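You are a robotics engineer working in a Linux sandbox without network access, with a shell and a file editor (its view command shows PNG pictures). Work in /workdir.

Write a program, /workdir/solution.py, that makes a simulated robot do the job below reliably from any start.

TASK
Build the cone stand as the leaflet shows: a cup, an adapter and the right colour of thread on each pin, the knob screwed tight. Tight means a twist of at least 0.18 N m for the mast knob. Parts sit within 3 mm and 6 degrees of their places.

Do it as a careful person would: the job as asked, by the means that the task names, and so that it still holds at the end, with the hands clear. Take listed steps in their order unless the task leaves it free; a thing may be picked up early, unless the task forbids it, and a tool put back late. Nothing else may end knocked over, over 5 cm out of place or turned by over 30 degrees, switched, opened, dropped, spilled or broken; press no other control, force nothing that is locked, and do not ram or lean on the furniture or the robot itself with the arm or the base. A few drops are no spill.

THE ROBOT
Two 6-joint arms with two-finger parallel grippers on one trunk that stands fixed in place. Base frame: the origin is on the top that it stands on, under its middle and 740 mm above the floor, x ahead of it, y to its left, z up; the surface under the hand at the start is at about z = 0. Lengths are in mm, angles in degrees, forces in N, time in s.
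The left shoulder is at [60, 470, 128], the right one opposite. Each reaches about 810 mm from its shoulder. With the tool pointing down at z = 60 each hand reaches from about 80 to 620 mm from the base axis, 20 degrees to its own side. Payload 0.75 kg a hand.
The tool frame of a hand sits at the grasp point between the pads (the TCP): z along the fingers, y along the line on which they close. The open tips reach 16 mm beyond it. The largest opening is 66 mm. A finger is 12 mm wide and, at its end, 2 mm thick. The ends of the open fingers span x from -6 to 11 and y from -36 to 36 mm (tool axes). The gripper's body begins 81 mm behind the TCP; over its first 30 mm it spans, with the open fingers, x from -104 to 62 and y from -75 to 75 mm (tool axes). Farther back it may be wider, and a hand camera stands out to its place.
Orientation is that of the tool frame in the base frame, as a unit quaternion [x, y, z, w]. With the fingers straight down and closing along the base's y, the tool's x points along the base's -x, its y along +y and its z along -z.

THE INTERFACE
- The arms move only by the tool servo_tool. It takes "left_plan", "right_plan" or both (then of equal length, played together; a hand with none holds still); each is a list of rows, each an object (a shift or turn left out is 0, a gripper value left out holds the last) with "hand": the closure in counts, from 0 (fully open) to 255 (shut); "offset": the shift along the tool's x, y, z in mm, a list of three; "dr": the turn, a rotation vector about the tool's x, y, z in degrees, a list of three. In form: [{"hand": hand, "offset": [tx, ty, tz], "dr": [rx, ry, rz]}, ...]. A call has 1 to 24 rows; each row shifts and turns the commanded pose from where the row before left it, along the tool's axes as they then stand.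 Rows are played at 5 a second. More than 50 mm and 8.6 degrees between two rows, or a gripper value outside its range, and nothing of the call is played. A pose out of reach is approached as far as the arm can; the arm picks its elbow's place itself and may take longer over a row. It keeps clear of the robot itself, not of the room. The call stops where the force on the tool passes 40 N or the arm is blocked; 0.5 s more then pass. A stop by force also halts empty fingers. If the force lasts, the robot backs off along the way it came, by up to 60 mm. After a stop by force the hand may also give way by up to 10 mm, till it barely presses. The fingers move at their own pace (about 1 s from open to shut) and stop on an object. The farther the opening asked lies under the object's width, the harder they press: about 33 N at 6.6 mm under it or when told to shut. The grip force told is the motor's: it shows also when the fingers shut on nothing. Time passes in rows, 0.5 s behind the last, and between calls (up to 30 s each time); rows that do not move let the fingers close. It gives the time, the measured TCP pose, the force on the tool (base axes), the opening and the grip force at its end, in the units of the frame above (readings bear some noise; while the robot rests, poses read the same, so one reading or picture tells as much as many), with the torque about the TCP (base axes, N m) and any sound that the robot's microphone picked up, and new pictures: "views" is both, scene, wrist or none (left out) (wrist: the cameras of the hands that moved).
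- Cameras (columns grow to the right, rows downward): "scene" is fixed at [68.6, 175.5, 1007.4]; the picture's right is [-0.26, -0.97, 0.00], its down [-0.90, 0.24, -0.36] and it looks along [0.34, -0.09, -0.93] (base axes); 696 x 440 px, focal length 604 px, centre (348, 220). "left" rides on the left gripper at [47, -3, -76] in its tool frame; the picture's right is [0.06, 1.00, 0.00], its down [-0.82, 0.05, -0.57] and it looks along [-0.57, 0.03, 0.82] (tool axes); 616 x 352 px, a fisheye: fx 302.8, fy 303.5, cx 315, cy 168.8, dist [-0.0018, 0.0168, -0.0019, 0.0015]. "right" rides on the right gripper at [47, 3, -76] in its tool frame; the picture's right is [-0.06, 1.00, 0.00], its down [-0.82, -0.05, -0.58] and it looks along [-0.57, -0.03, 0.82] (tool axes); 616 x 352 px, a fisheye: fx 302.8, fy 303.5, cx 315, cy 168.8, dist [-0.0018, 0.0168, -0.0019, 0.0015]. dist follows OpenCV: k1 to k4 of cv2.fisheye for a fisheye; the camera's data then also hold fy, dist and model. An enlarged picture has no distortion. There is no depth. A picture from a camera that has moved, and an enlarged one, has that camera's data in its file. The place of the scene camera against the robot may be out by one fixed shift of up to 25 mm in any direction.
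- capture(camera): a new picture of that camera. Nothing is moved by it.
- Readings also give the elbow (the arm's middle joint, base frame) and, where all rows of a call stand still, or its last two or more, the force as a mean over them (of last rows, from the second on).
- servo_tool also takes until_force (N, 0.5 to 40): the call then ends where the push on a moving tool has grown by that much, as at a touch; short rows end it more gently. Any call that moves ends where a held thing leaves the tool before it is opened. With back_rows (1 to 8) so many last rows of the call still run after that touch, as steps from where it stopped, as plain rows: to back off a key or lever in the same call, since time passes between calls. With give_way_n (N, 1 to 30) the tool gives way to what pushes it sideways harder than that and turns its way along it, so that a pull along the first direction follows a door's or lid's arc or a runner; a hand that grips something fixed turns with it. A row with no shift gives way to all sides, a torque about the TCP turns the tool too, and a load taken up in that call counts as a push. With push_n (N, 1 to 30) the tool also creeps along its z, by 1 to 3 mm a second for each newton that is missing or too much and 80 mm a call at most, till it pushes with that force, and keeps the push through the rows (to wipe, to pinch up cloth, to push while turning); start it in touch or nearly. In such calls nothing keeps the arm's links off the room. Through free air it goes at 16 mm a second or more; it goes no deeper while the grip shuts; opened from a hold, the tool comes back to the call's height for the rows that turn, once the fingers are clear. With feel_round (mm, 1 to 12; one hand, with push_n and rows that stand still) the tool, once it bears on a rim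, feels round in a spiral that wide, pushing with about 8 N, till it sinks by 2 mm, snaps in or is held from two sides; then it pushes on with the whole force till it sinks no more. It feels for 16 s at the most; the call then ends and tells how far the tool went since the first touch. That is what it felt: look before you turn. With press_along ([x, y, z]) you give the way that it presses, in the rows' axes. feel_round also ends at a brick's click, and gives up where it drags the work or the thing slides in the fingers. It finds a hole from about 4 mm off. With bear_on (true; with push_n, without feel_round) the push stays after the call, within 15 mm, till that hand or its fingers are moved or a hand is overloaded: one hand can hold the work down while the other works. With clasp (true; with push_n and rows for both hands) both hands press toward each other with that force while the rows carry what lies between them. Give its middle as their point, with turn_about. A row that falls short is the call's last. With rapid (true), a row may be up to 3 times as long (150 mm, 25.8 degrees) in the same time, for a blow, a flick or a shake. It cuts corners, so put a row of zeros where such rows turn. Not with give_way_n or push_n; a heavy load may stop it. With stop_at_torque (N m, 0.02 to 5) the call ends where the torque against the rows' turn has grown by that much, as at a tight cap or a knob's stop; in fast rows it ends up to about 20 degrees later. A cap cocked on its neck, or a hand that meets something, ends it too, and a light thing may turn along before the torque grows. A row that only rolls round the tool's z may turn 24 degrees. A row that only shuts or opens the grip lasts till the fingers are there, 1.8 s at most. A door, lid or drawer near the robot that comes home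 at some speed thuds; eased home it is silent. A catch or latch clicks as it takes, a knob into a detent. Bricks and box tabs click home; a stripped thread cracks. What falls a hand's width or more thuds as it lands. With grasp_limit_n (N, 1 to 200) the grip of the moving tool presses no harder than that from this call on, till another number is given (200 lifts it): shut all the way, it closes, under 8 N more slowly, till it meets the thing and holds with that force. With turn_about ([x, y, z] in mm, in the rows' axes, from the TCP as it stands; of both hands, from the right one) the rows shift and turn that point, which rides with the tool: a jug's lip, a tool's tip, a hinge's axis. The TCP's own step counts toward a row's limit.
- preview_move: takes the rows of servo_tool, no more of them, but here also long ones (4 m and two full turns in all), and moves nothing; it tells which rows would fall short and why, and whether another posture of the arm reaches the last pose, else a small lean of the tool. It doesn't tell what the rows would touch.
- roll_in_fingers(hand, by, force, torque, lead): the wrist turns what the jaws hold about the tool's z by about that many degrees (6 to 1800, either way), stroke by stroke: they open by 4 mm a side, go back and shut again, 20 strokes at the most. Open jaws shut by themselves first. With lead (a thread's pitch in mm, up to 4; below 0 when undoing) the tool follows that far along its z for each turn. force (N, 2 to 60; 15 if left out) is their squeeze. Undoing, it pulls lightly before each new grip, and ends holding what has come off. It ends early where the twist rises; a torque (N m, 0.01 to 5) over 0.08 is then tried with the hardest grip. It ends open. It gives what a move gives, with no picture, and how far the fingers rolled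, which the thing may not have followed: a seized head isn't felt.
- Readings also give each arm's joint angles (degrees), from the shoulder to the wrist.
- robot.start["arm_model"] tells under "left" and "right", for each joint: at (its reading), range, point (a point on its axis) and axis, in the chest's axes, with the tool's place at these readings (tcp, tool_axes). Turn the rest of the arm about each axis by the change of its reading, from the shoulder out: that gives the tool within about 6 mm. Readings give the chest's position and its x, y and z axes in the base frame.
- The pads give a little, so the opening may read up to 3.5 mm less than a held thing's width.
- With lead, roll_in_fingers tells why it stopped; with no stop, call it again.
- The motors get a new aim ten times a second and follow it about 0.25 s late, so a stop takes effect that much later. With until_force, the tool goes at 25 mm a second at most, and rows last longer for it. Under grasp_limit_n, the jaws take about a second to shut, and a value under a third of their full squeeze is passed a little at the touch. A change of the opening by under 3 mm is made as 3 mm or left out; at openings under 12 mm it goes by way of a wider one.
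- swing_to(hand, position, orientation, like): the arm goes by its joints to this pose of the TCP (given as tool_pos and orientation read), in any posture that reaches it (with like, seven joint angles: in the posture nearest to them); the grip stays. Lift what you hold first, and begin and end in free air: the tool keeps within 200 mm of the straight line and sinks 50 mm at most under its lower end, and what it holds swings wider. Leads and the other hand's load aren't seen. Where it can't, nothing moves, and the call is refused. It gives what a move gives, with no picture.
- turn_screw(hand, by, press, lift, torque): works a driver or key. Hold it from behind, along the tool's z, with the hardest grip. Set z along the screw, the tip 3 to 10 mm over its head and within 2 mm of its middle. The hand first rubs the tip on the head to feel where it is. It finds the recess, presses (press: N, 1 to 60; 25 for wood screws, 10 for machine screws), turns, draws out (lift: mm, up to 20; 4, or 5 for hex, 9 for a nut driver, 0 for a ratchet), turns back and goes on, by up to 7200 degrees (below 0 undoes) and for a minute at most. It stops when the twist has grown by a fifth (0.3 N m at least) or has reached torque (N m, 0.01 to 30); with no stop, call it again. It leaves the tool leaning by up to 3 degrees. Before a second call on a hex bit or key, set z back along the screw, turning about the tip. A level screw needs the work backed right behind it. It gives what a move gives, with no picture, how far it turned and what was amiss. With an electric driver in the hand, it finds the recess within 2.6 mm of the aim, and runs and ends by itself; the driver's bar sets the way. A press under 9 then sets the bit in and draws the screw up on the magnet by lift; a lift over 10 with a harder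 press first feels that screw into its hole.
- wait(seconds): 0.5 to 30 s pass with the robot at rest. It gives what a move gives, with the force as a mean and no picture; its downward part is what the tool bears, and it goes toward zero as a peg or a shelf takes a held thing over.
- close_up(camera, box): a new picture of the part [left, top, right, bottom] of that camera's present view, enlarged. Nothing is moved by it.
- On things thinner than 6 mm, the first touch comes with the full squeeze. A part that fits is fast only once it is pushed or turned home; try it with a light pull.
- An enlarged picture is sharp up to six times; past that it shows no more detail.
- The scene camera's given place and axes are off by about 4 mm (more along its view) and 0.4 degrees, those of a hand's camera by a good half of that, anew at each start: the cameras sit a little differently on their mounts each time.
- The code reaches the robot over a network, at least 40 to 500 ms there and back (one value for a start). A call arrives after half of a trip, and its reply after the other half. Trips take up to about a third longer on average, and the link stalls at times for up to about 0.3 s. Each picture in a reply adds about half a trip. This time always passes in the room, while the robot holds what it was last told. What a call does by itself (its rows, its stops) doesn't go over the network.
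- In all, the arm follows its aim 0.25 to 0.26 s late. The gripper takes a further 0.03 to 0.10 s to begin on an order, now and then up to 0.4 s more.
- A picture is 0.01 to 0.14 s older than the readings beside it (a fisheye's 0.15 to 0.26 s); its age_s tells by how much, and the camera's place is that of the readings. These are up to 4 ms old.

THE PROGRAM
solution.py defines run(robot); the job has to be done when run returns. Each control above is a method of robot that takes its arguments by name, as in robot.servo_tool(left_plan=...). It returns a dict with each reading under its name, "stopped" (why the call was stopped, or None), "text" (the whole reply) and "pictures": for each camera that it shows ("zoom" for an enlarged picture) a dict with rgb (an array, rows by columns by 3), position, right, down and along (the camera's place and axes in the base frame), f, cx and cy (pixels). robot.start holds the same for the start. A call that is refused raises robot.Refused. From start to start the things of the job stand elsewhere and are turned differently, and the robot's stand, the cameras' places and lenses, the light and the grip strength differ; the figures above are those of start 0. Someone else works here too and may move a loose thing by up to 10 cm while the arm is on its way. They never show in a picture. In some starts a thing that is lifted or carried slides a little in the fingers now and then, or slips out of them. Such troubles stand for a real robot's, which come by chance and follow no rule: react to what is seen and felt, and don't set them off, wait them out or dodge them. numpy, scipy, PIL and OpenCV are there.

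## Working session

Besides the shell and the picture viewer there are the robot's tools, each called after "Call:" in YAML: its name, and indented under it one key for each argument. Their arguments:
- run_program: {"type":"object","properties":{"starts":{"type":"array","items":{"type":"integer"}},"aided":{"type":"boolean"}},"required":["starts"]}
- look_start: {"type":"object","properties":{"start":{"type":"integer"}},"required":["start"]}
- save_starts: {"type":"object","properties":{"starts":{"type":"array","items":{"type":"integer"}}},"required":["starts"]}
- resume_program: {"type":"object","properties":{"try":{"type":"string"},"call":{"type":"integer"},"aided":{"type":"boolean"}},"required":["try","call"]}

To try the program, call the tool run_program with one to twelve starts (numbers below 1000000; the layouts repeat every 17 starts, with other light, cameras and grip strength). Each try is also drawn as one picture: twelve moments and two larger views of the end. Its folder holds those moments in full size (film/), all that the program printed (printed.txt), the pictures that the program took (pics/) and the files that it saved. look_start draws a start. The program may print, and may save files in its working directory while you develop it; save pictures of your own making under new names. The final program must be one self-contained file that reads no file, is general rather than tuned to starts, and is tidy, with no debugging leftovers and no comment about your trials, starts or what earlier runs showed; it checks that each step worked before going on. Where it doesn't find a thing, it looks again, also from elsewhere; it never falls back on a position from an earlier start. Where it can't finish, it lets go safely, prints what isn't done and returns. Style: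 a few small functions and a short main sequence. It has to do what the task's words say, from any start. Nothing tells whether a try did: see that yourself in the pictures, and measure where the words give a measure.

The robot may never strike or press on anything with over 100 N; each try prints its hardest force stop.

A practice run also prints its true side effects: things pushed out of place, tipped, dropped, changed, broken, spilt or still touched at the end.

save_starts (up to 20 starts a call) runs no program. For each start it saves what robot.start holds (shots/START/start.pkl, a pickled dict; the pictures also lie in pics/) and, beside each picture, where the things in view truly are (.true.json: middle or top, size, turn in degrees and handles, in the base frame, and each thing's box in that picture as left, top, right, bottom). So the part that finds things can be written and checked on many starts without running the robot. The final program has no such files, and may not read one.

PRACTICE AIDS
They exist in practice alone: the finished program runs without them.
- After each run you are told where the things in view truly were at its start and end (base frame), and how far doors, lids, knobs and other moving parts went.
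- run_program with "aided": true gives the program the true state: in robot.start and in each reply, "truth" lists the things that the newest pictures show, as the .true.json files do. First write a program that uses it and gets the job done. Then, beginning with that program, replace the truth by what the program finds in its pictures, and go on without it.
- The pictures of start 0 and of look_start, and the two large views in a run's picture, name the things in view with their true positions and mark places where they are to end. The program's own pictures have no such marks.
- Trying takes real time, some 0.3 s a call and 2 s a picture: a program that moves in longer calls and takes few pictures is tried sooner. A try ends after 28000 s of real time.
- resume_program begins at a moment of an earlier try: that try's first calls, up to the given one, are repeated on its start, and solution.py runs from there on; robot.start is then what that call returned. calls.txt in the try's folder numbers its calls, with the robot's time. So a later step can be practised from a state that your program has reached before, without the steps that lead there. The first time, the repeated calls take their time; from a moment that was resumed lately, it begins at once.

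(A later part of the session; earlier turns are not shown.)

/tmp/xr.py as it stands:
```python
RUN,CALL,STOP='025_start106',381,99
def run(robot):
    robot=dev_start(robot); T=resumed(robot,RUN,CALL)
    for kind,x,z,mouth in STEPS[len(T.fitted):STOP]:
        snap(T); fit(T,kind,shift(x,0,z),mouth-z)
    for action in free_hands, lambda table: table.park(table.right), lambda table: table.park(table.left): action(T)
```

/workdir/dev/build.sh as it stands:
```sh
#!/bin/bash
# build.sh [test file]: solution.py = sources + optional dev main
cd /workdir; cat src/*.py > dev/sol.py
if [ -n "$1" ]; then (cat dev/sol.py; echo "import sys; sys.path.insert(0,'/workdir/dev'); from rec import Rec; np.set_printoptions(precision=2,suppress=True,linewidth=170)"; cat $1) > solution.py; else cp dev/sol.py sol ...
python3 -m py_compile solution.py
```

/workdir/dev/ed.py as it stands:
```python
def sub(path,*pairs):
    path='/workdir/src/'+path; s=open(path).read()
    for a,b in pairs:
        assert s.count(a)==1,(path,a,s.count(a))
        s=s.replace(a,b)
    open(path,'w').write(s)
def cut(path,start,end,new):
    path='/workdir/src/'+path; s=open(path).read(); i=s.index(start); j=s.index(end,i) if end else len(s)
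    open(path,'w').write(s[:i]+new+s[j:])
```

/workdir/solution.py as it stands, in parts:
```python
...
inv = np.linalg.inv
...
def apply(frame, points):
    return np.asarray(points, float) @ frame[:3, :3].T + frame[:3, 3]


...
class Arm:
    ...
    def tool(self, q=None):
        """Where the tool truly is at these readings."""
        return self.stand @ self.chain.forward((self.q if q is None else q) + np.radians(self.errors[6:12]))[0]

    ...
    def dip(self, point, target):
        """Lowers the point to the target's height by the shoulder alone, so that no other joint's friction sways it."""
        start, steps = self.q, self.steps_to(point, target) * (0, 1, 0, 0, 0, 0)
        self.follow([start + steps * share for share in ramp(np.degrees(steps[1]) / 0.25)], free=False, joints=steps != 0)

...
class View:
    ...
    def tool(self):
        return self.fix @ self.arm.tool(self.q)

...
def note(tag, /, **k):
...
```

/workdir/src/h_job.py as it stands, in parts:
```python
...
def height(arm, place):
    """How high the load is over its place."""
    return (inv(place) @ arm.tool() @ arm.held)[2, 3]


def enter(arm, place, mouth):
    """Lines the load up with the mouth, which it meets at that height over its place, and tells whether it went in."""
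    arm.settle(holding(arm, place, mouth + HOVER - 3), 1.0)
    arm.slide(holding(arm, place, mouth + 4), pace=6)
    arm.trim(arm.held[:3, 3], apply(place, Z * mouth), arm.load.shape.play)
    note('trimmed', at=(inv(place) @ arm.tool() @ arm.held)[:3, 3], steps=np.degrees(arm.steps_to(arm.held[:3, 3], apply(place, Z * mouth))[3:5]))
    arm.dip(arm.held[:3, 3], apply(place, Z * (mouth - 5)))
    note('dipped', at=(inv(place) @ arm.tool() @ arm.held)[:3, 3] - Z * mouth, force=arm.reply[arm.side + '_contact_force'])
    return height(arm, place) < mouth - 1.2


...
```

```bash
cd /workdir; cat src/c_shapes.py src/e_vision.py; cat dev/st.py dev/rec.py dev/xr.py; ls dev
```

```text
# ---------------------------------------------------------------- shapes

def block(xs, ys, zs):
    return np.array(list(itertools.product(xs, ys, zs)), float)


def lathe(*profile, x=0.0, sides=36):
    """The corners of a round piece, from pairs of radius and height."""
    angles = np.arange(sides) * 2 * np.pi / sides
    ring = np.c_[np.cos(angles), np.sin(angles)] * 2 / (1 + np.cos(np.pi / sides))
    return np.vstack([np.c_[ring * radius + (x, 0), np.full(sides, height)] for radius, height in profile])


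def disc(radius, height, **options):
    return lathe((radius, height - 0.02), (radius, height), **options)


def patch(xs, ys, height):
    return block(xs, ys, (height - 0.02, height))


def edges(corners, tint, spacing, above=-1.0):
    """Rows along the edges of a convex piece: point, direction, both faces' normals and the tint it stands out in."""
    hull, rows = ConvexHull(corners), []
    for face, neighbours in enumerate(hull.neighbors):
        for k, other in enumerate(neighbours):
            first, second = hull.equations[[face, other], :3]
            a, b = corners[np.delete(hull.simplices[face], k)]
            if other > face and first @ second < 0.9999 and norm(b - a) > 0.3 and min(a[2], b[2]) > above:
                count = int(np.ceil(norm(b - a) / spacing))
                rows += [[a + (b - a) * (i + 0.5) / count, unit(b - a), first, second, tint] for i in range(count)]
    return np.array(rows)


def skin(corners, spacing):
    """The corners of a convex piece, and points spread over its faces."""
    points = [corners]
    for triangle in corners[ConvexHull(corners).simplices]:
        n = int(np.ceil(norm(triangle - np.roll(triangle, 1, 0), axis=1).max() / spacing))
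        points.append(np.array([(i, j, n - i - j) for i in range(n + 1) for j in range(n + 1 - i)]) @ triangle / n)
    points = np.vstack(points)
    return points[np.unique(np.round(points / spacing), axis=0, return_index=True)[1]]


class Shape:
    """Convex solids, which block the way and the sight, and outlines, which show in pictures."""

    def __init__(self, solids, outlines=()):
        self.planes = [np.unique(ConvexHull(corners).equations.round(5), axis=0) for corners in solids]
        self.skin = np.vstack([skin(corners, max(7, np.ptp(corners, axis=0).max() / 30)) for corners in solids])
        self.bounds = self.skin.min(0), self.skin.max(0)
        self.middle, self.radius = np.mean(self.bounds, 0), norm(np.ptp(self.skin, axis=0)) / 2
        self.edges = np.vstack([edges(*outline) for outline in outlines]) if outlines else None


class Thing:
    """A shape at a place."""

    def __init__(self, shape, place):
        self.shape, self.pose = shape, place

    @property
    def middle(self):
        return apply(self.pose, self.shape.middle)

    def distance(self, points, most=25.0):
        """About how far the nearest of the points is from the thing."""
        local = apply(inv(self.pose), points)
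        low, high = self.shape.bounds
        local = local[((local > low - most) & (local < high + most)).all(1)]
        return min((local @ planes[:, :3].T + planes[:, 3]).max(1).min(initial=most) for planes in self.shape.planes)

    def hides(self, points, eye, margin):
        """Which of the points the thing, grown by the margin, hides from the eye."""
        points, eye = apply(inv(self.pose), points), apply(inv(self.pose), eye)
        near = norm(np.cross(unit(points - eye), self.shape.middle - eye), axis=1) < self.shape.radius + 3
        hidden = np.zeros(len(points), bool)
        for planes in self.shape.planes if near.any() else ():
            height = points[near] @ planes[:, :3].T + planes[:, 3] - margin
            sinking = (points[near] - eye) @ planes[:, :3].T + 1e-9
            enters = np.where(sinking > 0, height / sinking, 0).max(1, initial=0)
            leaves = np.where(sinking < 0, height / sinking, 1).min(1, initial=1)
            hidden[near] |= enters < leaves
        return hidden


@functools.cache
def fingers(width):
    """The fingers in the tool frame, at a whole number of millimetres of opening."""
    finger = np.vstack([block((-6, 6), (0, 2), [16]), block((-28, 28), (1.5, 25), (-48, -58)), block((-24, 24), (2, 27), [-82])])
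    return Shape([(finger + Y * width / 2) * (1, side, 1) for side in (-1, 1)])


PALM = Shape([block((-26, 26), (-77, 77), (-81, -113)), block((30, 64), (-14, 14), (-79, -113)),
              np.vstack([block([-106], (-28, 28), (-83, -118)), block([-25], (-28, 28), (-102, -152))]),
              block((-42, 42), (-44, 44), (-113, -230))])

# ---------------------------------------------------------------- seeing

class View:
    """An undistorted picture from a hand's camera, taking in so many millimetres round a point."""

    def __init__(self, arm, point, radius):
        fisheye = arm.robot.start['pictures'][arm.side]
        rows, columns = fisheye['rgb'].shape[:2]
        ray = apply(inv(arm.tool() @ arm.mount), point)
        wanted = unit(ray[:2]) * fisheye['f'] * np.arctan2(norm(ray[:2]), ray[2]) + (fisheye['cx'], fisheye['cy'])
        spot = np.clip(wanted, (150, 41), (columns - 150, rows - 41))
        half = np.clip(fisheye['f'] * np.arctan2(radius, norm(ray)) + abs(wanted - spot).max(), 55, 235)
        spot[0] = np.clip(spot[0], half + 1, columns - half - 1)
        box = np.r_[spot - (half, 40), spot + (half, 40)].astype(int).tolist()
        self.read(arm, arm.robot.close_up(camera=arm.side, box=box)['pictures']['zoom'])
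        self.n = getattr(DEV.get('rec'), 'n', 0)

    def read(self, arm, picture):
        self.arm, self.rgb, self.f, self.centre = arm, picture['rgb'], picture['f'], np.array([picture['cx'], picture['cy']])
        self.fix = np.eye(4)  # corrects the camera's pose, where a thing in the picture tells it better
        self.q, self.hand = arm.chain.inverse(camera_pose(picture) @ inv(arm.nominal_mount)), fingers(round(arm.width))

    @property
    def tool(self):
        return self.fix @ self.arm.tool(self.q)

    @property
    def camera(self):
        return self.tool @ self.arm.mount

    def pixels(self, rays):
        return rays[..., :2] / np.maximum(rays[..., 2:], 1e-3) * self.f + self.centre

    def shows(self, points, things=()):
        """Which points lie in the picture, in front of the fingers and the things."""
        camera = self.camera
        pixels = self.pixels(apply(inv(camera), points))
        shown = ((pixels > 3) & (pixels < np.array(self.rgb.shape[1::-1]) - 4)).all(1)
        for thing, margin in [(Thing(self.hand, self.tool), 1)] + [(thing, -0.3) for thing in things]:
            shown[shown] = ~thing.hides(points[shown], camera[:3, 3], margin)
        return shown

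    def colours(self, pixels):
        return cv2.remap(self.rgb, pixels.astype(np.float32), None, cv2.INTER_LINEAR, borderMode=cv2.BORDER_REPLICATE).astype(float)


class Trace:
    """The edges in a view that lie within reach (pixels) of a thing's outline."""

    def __init__(self, view, thing, things, reach):
        self.view, self.thing = view, thing
        frame, rows = self.frame(), thing.shape.edges
        facing = np.einsum('ni,nki->nk', inv(frame)[:3, 3] - rows[:, 0], rows[:, 2:4]) > 0
        rows = rows[facing[:, 0] != facing[:, 1]]
        rows = rows[view.shows(apply(thing.pose, rows[:, 0]), {thing, *things})]
        self.expected, self.points, self.normals, self.levels = len(rows), rows[:0, 0], np.zeros((0, 2)), np.zeros(0)
        if not len(rows):
            return
        rays = apply(frame, rows[:, 0])
        across = np.cross(rows[:, 1] @ frame[:3, :3].T, rays)
        across *= np.sign((across * ((rows[:, 2] + rows[:, 3]) @ frame[:3, :3].T)).sum(1))[:, None]
        pixels, normals = view.pixels(rays), unit(across[:, :2])
        steps = np.arange(-reach - 2, reach + 2.1, 0.5)
        line = pixels[:, None] + steps[:, None] * normals[:, None]
        profile = np.mean([view.colours(line + normals[:, None, ::-1] * (side, -side)) for side in (-2, -1, 0, 1, 2)], 0)
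        fall = (profile[:, :-6] + profile[:, 1:-5] + profile[:, 2:-4] - profile[:, 4:-2] - profile[:, 5:-1] - profile[:, 6:]) / 3
        fall = np.where(rows[:, 4].any(1)[:, None], (fall * rows[:, None, 4]).sum(-1), norm(fall, axis=2) / 3 ** 0.5)
        before, peak, after, steps = fall[:, :-2], fall[:, 1:-1], fall[:, 2:], steps[4:-4]
        merit = np.where((peak >= before) & (peak > after), peak, 0) * np.exp(-(steps / reach) ** 2)
        best = np.arange(len(rows)), merit.argmax(1)
        offsets = steps[best[1]] + 0.25 * (before - after)[best] / np.minimum((before - 2 * peak + after)[best], -1e-6)
        found = (merit[best] > 0) & (peak[best] > 4.5)
        self.points, self.normals = rows[found, 0], normals[found]
        self.levels = ((pixels * normals).sum(1) + offsets)[found]

    def frame(self):
        return inv(self.view.camera) @ self.thing.pose

    def misses(self):
        """How far each edge found lies off the outline, in pixels."""
        return (self.view.pixels(apply(self.frame(), self.points)) * self.normals).sum(1) - self.levels


def solve(sights, things, assign, spread, reaches, state=None):
    """Fits the unknowns that assign() sets, spread about zero, to the edges of (view, thing) pairs; gives the last traces."""
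    state = np.zeros(len(spread)) if state is None else state
    for reach in reaches:
        assign(state)
        traces = [Trace(view, thing, things, reach) for view, thing in sights]
        misses, slopes = np.concatenate([trace.misses() for trace in traces]), []
        for step in np.eye(len(state)) * 0.01:
            assign(state + step)
            slopes.append((np.concatenate([trace.misses() for trace in traces]) - misses) / 0.01)
        slopes, step = np.transpose(slopes), np.zeros(len(state))
        for width in np.geomspace(reach, reach / 4, 5):
            weights = 1 / (reach ** 2 / 4) / (1 + ((misses + slopes @ step) / width) ** 2) ** 2
            step = -np.linalg.solve((slopes.T * weights) @ slopes + np.diag(spread ** -2.0),
                                    (slopes.T * weights) @ misses + state / spread ** 2)
        state += step
    assign(state)
    return traces


def agreement(traces):
    """The share of the outline in sight that has an edge right on it."""
    hits = sum((abs(trace.misses()) < 0.8 + trace.view.f * 0.25 / norm(trace.frame()[:3, 3])).sum() for trace in traces)
    return hits / (sum(trace.expected for trace in traces) + 8)


def locate(thing, views, things, spread, pivot=None, tries=10):
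    """Moves the thing to where the views show it best; spread holds the doubt about its shifts and turns at the pivot."""
    pivot, start, spread = shift(thing.middle) if pivot is None else pivot, thing.pose, np.array(spread, float)
    offsets, fits = np.random.default_rng(0).normal(size=(tries, 6)) * spread, []

    def assign(state):
        thing.pose = pivot @ nudged(np.eye(4), state) @ inv(pivot) @ start
    for attempt, offset in enumerate(offsets):
        state, reaches = offset * (attempt > 1), (6, 4, 3, 3) if attempt == 1 else (20, 12, 7, 4, 3)
        score = agreement(solve([(view, thing) for view in views], things, assign, spread, reaches, state))
        fits.append((score - 0.01 * norm(state / spread), score, thing.pose))
        if attempt > 0 and max(fit[1] for fit in fits) > 0.8:
            break
    _, score, thing.pose = max(fits, key=lambda fit: fit[0])
    if tries > 1: note_fit(thing, start, views, things, spread, pivot, score, len(fits))
    return score


def coloured(thing, views, things):
    """Whether the views show the colour of the thing's kind inside its outline."""
    kind, colours = thing.shape, []
    points = apply(thing.pose, kind.middle + 0.6 * (kind.skin - kind.middle))
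    for view in views:
        shown = view.shows(points, [other for other in things if other is not thing])
        colours += list(view.colours(view.pixels(apply(inv(view.camera), points))[None])[0, shown])
    hue, saturation, _ = colorsys.rgb_to_hsv(*np.median(colours or [[255, 0, 255]], 0))
    return saturation < 0.3 if kind.hues is None else saturation > 0.1 and kind.hues[0] < (360 * hue + 60) % 360 - 60 < kind.hues[1]


def chart(views, things, tint, height):
    """A grid of places over the table, the tint that the views show there at a height, and where they show it."""
    grid = np.dstack(np.meshgrid(np.arange(80, 700, 3.0), np.arange(-420, 580, 3.0), [height]))
    total, weight = 0, 0
    for view in views:
        rays = apply(inv(view.camera), grid)
        share = view.shows(grid.reshape(-1, 3), things).reshape(grid.shape[:2]) * (300 / norm(rays, axis=2)) ** 4
        total, weight = total + share * (view.colours(view.pixels(rays)) @ tint), weight + share
    seen, tones = weight > 0, total / (weight + 1e-9)
    return grid[..., :2], np.where(seen, tones, np.median(tones[seen])), seen


def blobs(kind, views, things, height):
    """The places and yaws of patches with the kind's tint and footprint, the likeliest first."""
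    grid, tones, seen = chart(views, things, kind.tint, height)
    half, border = np.array(kind.footprint) / 2, np.clip(min(kind.footprint) / 2, 7, 20)
    yaws, scores = [0] if kind.round else range(0, 180, 3), []
    span = np.arange(-(n := int(norm(half + border) / 3)), n + 1) * 3
    for yaw in yaws:
        local = np.dstack(np.meshgrid(span, span)) @ turn(Z, yaw)[:2, :2]
        beyond = norm(local, axis=2) - half[0] if kind.round else (abs(local) - half).max(2)
        inside, ring = beyond < 0, (beyond >= 0) & (beyond < border)
        ways = ((0, 1), (0, -1), (1, 0), (-1, 0))[:4 if kind.round else 2]
        sides = [ring & (unit(local) @ way > 0.7 * kind.round) for way in ways]
        scores.append(np.min([cv2.filter2D(tones, -1, inside / inside.sum() - side / side.sum()) for side in sides], 0))
    best, turns = np.max(scores, 0) * seen, np.argmax(scores, 0)
    while best.max() > 4:
        spot = np.unravel_index(best.argmax(), best.shape)
        yield grid[spot], yaws[turns[spot]]
        best[norm(grid - grid[spot], axis=2) < max(30, min(kind.footprint) * 0.8)] = 0
"""st.py RUN: statistics of a batch"""
import sys,glob,re,collections,numpy as np
np.set_printoptions(precision=2,suppress=True,linewidth=170)
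A=collections.defaultdict(list); S=collections.defaultdict(list); M=collections.defaultdict(list)
for d in sorted(sum((glob.glob(f'/workdir/runs/{r}_*') for r in sys.argv[1:]),[])):
    try: L=open(d+'/log.txt').read().split('\n')
    except OSError: continue
    kind=None; n=0; tr=[]
    for l in L:
        if m:=re.search(r'plan kind=(.*?) side',l):
            if n: A[kind].append(n)
            kind=m[1].split()[-1]; n=0
        n+=' dipped ' in l
        if m:=re.search(r'fit (\w+) (.*?) score=([\d.]+)',l): S[m[1],m[2].split()[-1],kind if m[1] in('aim','witness') else ''].append(float(m[3]))
        if m:=re.search(r'seated\? kind=(.*?) miss=\[(.*)\]',l): M[m[1].split()[-1]].append(np.array(m[2].split(),float))
        if ' head ' in l: print(d[-9:],l)
    if n: A[kind].append(n)
for k,v in A.items(): print(k,'pecks',sorted(collections.Counter(v).items()))
for k,v in sorted(S.items()): print(k,len(v),'score pct 0/5/50',np.percentile(v,[0,5,50]))
for k,v in M.items(): print('seated',k,len(v),'mean',np.mean(v,0),'max',np.abs(v).max(0))
import pickle,time,atexit
class Rec:
    """dev: records all calls and replies"""
    def __init__(s,robot):
        s._r=robot; s.start=robot.start; s.Refused=robot.Refused; s.f=open('rec.pkl','wb'); s.n=0; pickle.dump(('start',{},robot.start),s.f)
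    def __getattr__(s,n):
        def f(**k):
            t=time.time(); r=getattr(s._r,n)(**k); r['wall']=time.time()-t; r['cpu']=time.process_time(); s.n+=1; r['n']=s.n; s.last=r; pickle.dump((n,k,r),s.f); s.f.flush()
            if r.get('stopped'): open('log.txt','a').write('%d   [%s stopped: %s]\n'%(s.n,n,r['stopped']))
            return r
        return f
    def note(s,tag,/,**k): pickle.dump(('note:'+tag,k,None),s.f); s.f.flush()
def read(path):
    L=[]
    with open(path,'rb') as f:
        while True:
            try: L.append(pickle.load(f))
            except EOFError: return L
def run(robot):
    robot=dev_start(robot); T=resumed(robot,RUN,CALL)
    for kind,x,z,mouth in STEPS[len(T.fitted):STOP]:
        snap(T); fit(T,kind,shift(x,0,z),mouth-z)
    for action in free_hands, lambda table: table.park(table.right), lambda table: table.park(table.left): action(T)
__pycache__
build.sh
d_parts_dims.py
e_tmp.py
ed.py
geo.py
gt.py
gt004.pkl
kin.py
mk.py
mont.py
off.py
rec.py
replay.py
res.sh
sf.py
sol.py
src_before_main
st.py
sv.py
t1.py
t10.py
t11.py
t12.py
t13.py
t14.py
t15.py
t16.py
t17.py
t18.py
t19.py
t2.py
t20.py
t21.py
t22.py
t23.py
t24.py
t25.py
t3.py
t4.py
t5.py
t6.py
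t7.py
t8.py
t9.py
tab.py
x1.py
x2.py
x3.py
x4.py
x5.py
x6.py
x7.py
xr.py
```

```bash
cd /workdir; grep -n "trimmed\|dipped\|lowered\|TROUBLE" runs/025_start113/log.txt | tail -40; cat dev/t17.py
```

```text
141:220 dipped at=[-0.92 -0.05 -4.3 ] force=[-2.2  0.  -1.3]
142:221 lowered level=38 at=[-0.06 -0.18 37.93] force=[-0.9  0.6  0.3]
143:222 lowered level=-1 at=[ 0.69 -0.05 -0.58] force=[-0.8  0.   1.7]
152:243 trimmed at=[ 0.83  0.71 56.5 ] steps=[0.17 0.1 ]
153:244 dipped at=[-0.51 -0.17 -3.85] force=[ 0.3 -1.1  0.9]
154:245 lowered level=38 at=[-0.13 -0.29 38.46] force=[ 1.7 -0.6 -0.1]
155:246 lowered level=-1 at=[-0.46 -0.07 -0.81] force=[-0.7 -0.2 -0.3]
164:267 trimmed at=[-0.17  0.32 57.21] steps=[ 0.09 -0.18]
165:268 dipped at=[-0.74  0.33 -3.81] force=[-0.5  0.7 -0.8]
166:269 lowered level=38 at=[ 0.52  0.3  37.79] force=[ 2.2 -1.2  0.7]
167:270 lowered level=-1 at=[ 1.14 -0.14  0.81] force=[-2.3  0.7 -0.3]
176:292 trimmed at=[ 0.26  0.48 57.81] steps=[ 0.11 -0.05]
177:293 dipped at=[-0.02  0.35 -4.31] force=[-0.8 -0.2  0.7]
178:294 lowered level=38 at=[ 0.63  0.17 36.13] force=[ 2.3 -1.7  1.7]
179:295 lowered level=-1 at=[-0.08  0.42 -0.22] force=[-3.3  3.3  0.1]
193:341 trimmed at=[ 0.54  0.6  56.18] steps=[ 0.15 -0.  ]
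194:342 dipped at=[-1.92 -0.44 -5.67] force=[-1.6  0.  -0.3]
195:343 lowered level=38 at=[ 2.91  0.46 37.52] force=[ 1.7 -0.1  0.2]
196:344 lowered level=-1 at=[ 0.9   0.23 -0.09] force=[ 0.  -0.8 -0.7]
205:363 trimmed at=[ 0.87 -0.32 56.22] steps=[0.1  0.11]
206:364 dipped at=[-1.32  0.53 -6.04] force=[ 0.2  1.2 -1.1]
207:365 lowered level=38 at=[ 0.21  0.55 37.35] force=[ 0.5 -1.1 -0.7]
208:366 lowered level=-1 at=[0.97 0.28 0.21] force=[ 1.2 -0.7  0.2]
220:376 TROUBLE what=the green cone is not where it was
233:423 trimmed at=[ 0.54 -0.07 55.33] steps=[-0.01  0.05]
234:424 dipped at=[-0.89  0.68 -3.94] force=[ 1.1 -0.8 -0.8]
235:425 lowered level=38 at=[ 0.22  0.27 33.35] force=[ 2.3 -1.5  0.3]
236:426 lowered level=-1 at=[-0.48 -1.06  0.28] force=[-0.8  0.9  1. ]
245:451 trimmed at=[ 1.25  0.03 56.9 ] steps=[0.05 0.19]
246:452 dipped at=[ 0.22  0.19 -2.88] force=[ 1.4 -2.   0.4]
247:453 lowered level=38 at=[ 1.18 -0.61 37.84] force=[ 2.1 -2.8  0.5]
248:454 lowered level=-1 at=[-0.24 -0.39  0.37] force=[-0.8  0.8  0.2]
254:462 TROUBLE what=the mast is not where it was
258:468 TROUBLE what=the mast lies where no hand can take it
259:470 TROUBLE what=the mast lies where no hand can take it
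260:472 TROUBLE what=the mast lies where no hand can take it
261:474 TROUBLE what=the mast lies where no hand can take it
262:476 TROUBLE what=the mast lies where no hand can take it
263:478 TROUBLE what=the mast lies where no hand can take it
264:480 TROUBLE what=the mast lies where no hand can take it
from off import *
L=read(f'/workdir/runs/{sys.argv[1]}/rec.pkl')
for n,k,r in L:
    if r and 'left_tool_pos' in r and int(sys.argv[2])<=r.get('n',0)<=int(sys.argv[3]): print(r['n'],n,r['time'],{a[5:]:b for a,b in r.items() if a in('left_tool_pos','left_contact_force','left_grip_width','left_joint angles')},r.get('heard'))
```

```bash
cd /workdir; grep -c "" runs/025_*/log.txt; grep "TROUBLE" runs/025_*/log.txt | cut -c1-120 | awk -F'TROUBLE' '{split($1,a,":"); k=a[1] $2; if(!(k in s)){s[k]=1; print}}'; grep -n "trimmed\|dipped\|lowered\|TROUBLE" runs/025_start113/log.txt | head -42
```

```text
runs/025_start102/log.txt:209
runs/025_start103/log.txt:160
runs/025_start104/log.txt:149
runs/025_start105/log.txt:232
runs/025_start106/log.txt:439
runs/025_start107/log.txt:2
runs/025_start108/log.txt:307
runs/025_start109/log.txt:434
runs/025_start110/log.txt:429
runs/025_start111/log.txt:307
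runs/025_start112/log.txt:281
runs/025_start113/log.txt:264
runs/025_start102/log.txt:365 TROUBLE what=the mast is not where it was
runs/025_start102/log.txt:371 TROUBLE what=the mast lies where no hand can take it
runs/025_start103/log.txt:248 TROUBLE what=the red cone lies where no hand can take it
runs/025_start104/log.txt:230 TROUBLE what=the red cone lies where no hand can take it
runs/025_start105/log.txt:311 TROUBLE what=a move was stopped: stopped in row 8 (left hand): the held thing left the too
runs/025_start105/log.txt:421 TROUBLE what=a move was stopped: stopped in row 6 (left hand): the held thing left the too
runs/025_start105/log.txt:484 TROUBLE what=a move was stopped: stopped in row 4 (left hand): the held thing left the too
runs/025_start105/log.txt:492 TROUBLE what=the mast lies where no hand can take it
runs/025_start106/log.txt:479 TROUBLE what=the mast does not go home
runs/025_start108/log.txt:407 TROUBLE what=the mast does not go home
runs/025_start109/log.txt:435 TROUBLE what=the base is not where it was
runs/025_start109/log.txt:580 TROUBLE what=the mast does not go home
runs/025_start110/log.txt:469 TROUBLE what=the mast does not go home
runs/025_start111/log.txt:377 TROUBLE what=the mast is not where it was
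runs/025_start111/log.txt:477 TROUBLE what=the mast does not go home
runs/025_start111/log.txt:522 TROUBLE what=a move was stopped: stopped in row 7 (left hand): the held thing left the too
runs/025_start112/log.txt:254 TROUBLE what=the yellow cone is not where it was
runs/025_start113/log.txt:170 TROUBLE what=the cup does not go home
runs/025_start113/log.txt:376 TROUBLE what=the green cone is not where it was
runs/025_start113/log.txt:462 TROUBLE what=the mast is not where it was
runs/025_start113/log.txt:468 TROUBLE what=the mast lies where no hand can take it
62:59 trimmed at=[ 0.29  0.45 58.  ] steps=[ 0.13 -0.03]
63:60 dipped at=[-0.61  0.7  -5.4 ] force=[ 0.5  0.4 -0.3]
64:61 lowered level=41 at=[-0.52  0.47 41.02] force=[-1.1  0.7 -0.7]
65:62 lowered level=-1 at=[ 0.45  0.39 -0.51] force=[ 0.9 -0.5  0.6]
74:84 trimmed at=[ 0.07  0.44 58.9 ] steps=[ 0.12 -0.09]
75:85 dipped at=[-0.25  0.24 -5.35] force=[-0.7  0.5 -0.7]
76:86 lowered level=41 at=[ 0.66  0.72 42.86] force=[ 0.1 -0.7 -1.2]
77:87 lowered level=-1 at=[ 0.89 -0.16  0.05] force=[ 0.  -0.6 -0.6]
86:107 trimmed at=[ 0.98  0.12 60.1 ] steps=[0.04 0.13]
87:108 dipped at=[-1.31 -0.11 -2.95] force=[-0.7  0.1  0.1]
88:109 lowered level=41 at=[-0.34  0.07 41.49] force=[-0.6  1.9 -0.9]
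89:110 lowered level=-1 at=[-0.24  0.21  0.54] force=[-2.2  1.4 -0.1]
98:131 trimmed at=[ 0.74 -0.2  57.28] steps=[-0.08  0.13]
99:132 dipped at=[ 0.47 -0.42  0.95] force=[-3.1  3.4 -0.1]
102:138 trimmed at=[ 0.72  0.15 59.31] steps=[0.01 0.09]
103:139 dipped at=[-1.05 -0.3  -1.07] force=[-2.9  2.5 -0.3]
106:146 trimmed at=[ 0.64 -0.12 59.19] steps=[-0.05  0.07]
107:147 dipped at=[-0.57 -0.06  1.64] force=[-2.3  3.6 -0.6]
110:154 trimmed at=[ 0.57  0.26 61.6 ] steps=[0.05 0.01]
111:155 dipped at=[-1.96 -0.36 -0.29] force=[-0.1  1.   0.3]
114:161 trimmed at=[ 1.21  0.19 60.86] steps=[0.01 0.19]
115:162 dipped at=[ 1.29 -0.2   2.97] force=[-1.9  2.8 -0.7]
118:168 trimmed at=[ 0.96  0.23 60.03] steps=[0.03 0.14]
119:169 dipped at=[ 0.35 -0.34 -0.06] force=[-0.5  0.8 -0.9]
120:170 TROUBLE what=the cup does not go home
128:199 trimmed at=[ 0.7   0.14 60.99] steps=[0.01 0.05]
129:200 dipped at=[-0.11 -0.12 -7.57] force=[ 1.1 -3.2  1.5]
130:201 lowered level=41 at=[ 0.16  0.5  37.35] force=[ 1.5 -2.8 -0.1]
131:202 lowered level=-1 at=[ 0.31 -0.72 -0.07] force=[-1.4  1.3  1.7]
140:219 trimmed at=[ 0.94 -0.01 56.16] steps=[0.   0.11]
141:220 dipped at=[-0.92 -0.05 -4.3 ] force=[-2.2  0.  -1.3]
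142:221 lowered level=38 at=[-0.06 -0.18 37.93] force=[-0.9  0.6  0.3]
143:222 lowered level=-1 at=[ 0.69 -0.05 -0.58] force=[-0.8  0.   1.7]
152:243 trimmed at=[ 0.83  0.71 56.5 ] steps=[0.17 0.1 ]
153:244 dipped at=[-0.51 -0.17 -3.85] force=[ 0.3 -1.1  0.9]
154:245 lowered level=38 at=[-0.13 -0.29 38.46] force=[ 1.7 -0.6 -0.1]
155:246 lowered level=-1 at=[-0.46 -0.07 -0.81] force=[-0.7 -0.2 -0.3]
164:267 trimmed at=[-0.17  0.32 57.21] steps=[ 0.09 -0.18]
165:268 dipped at=[-0.74  0.33 -3.81] force=[-0.5  0.7 -0.8]
166:269 lowered level=38 at=[ 0.52  0.3  37.79] force=[ 2.2 -1.2  0.7]
167:270 lowered level=-1 at=[ 1.14 -0.14  0.81] force=[-2.3  0.7 -0.3]
176:292 trimmed at=[ 0.26  0.48 57.81] steps=[ 0.11 -0.05]
```

```bash
cd /workdir/dev; cat > e_tmp.py <<'EOF'
from ed import *
sub('h_job.py',("""    arm.dip(arm.held[:3, 3], apply(place, Z * (mouth - 5)))
    note('dipped', at=(inv(place) @ arm.tool() @ arm.held)[:3, 3] - Z * mouth, force=arm.reply[arm.side + '_contact_force'])
    return height(arm, place) < mouth - 1.2
""","""    for depth in 5, 10:
        arm.dip(arm.held[:3, 3], apply(place, Z * (mouth - depth)))
        note('dipped' if depth == 5 else 'deeper', at=(inv(place) @ arm.tool() @ arm.held)[:3, 3] - Z * mouth, force=arm.reply[arm.side + '_contact_force'])
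        if height(arm, place) < mouth - 1.2:
            return True
    return False
"""))
EOF
python3 e_tmp.py && ./build.sh && tail -5 ../solution.py
```

```text
def dev_start(robot):
    import sys; sys.path.insert(0, '/workdir/dev')
    from rec import Rec
    DEV['rec'] = Rec(robot)
    return DEV['rec']
```

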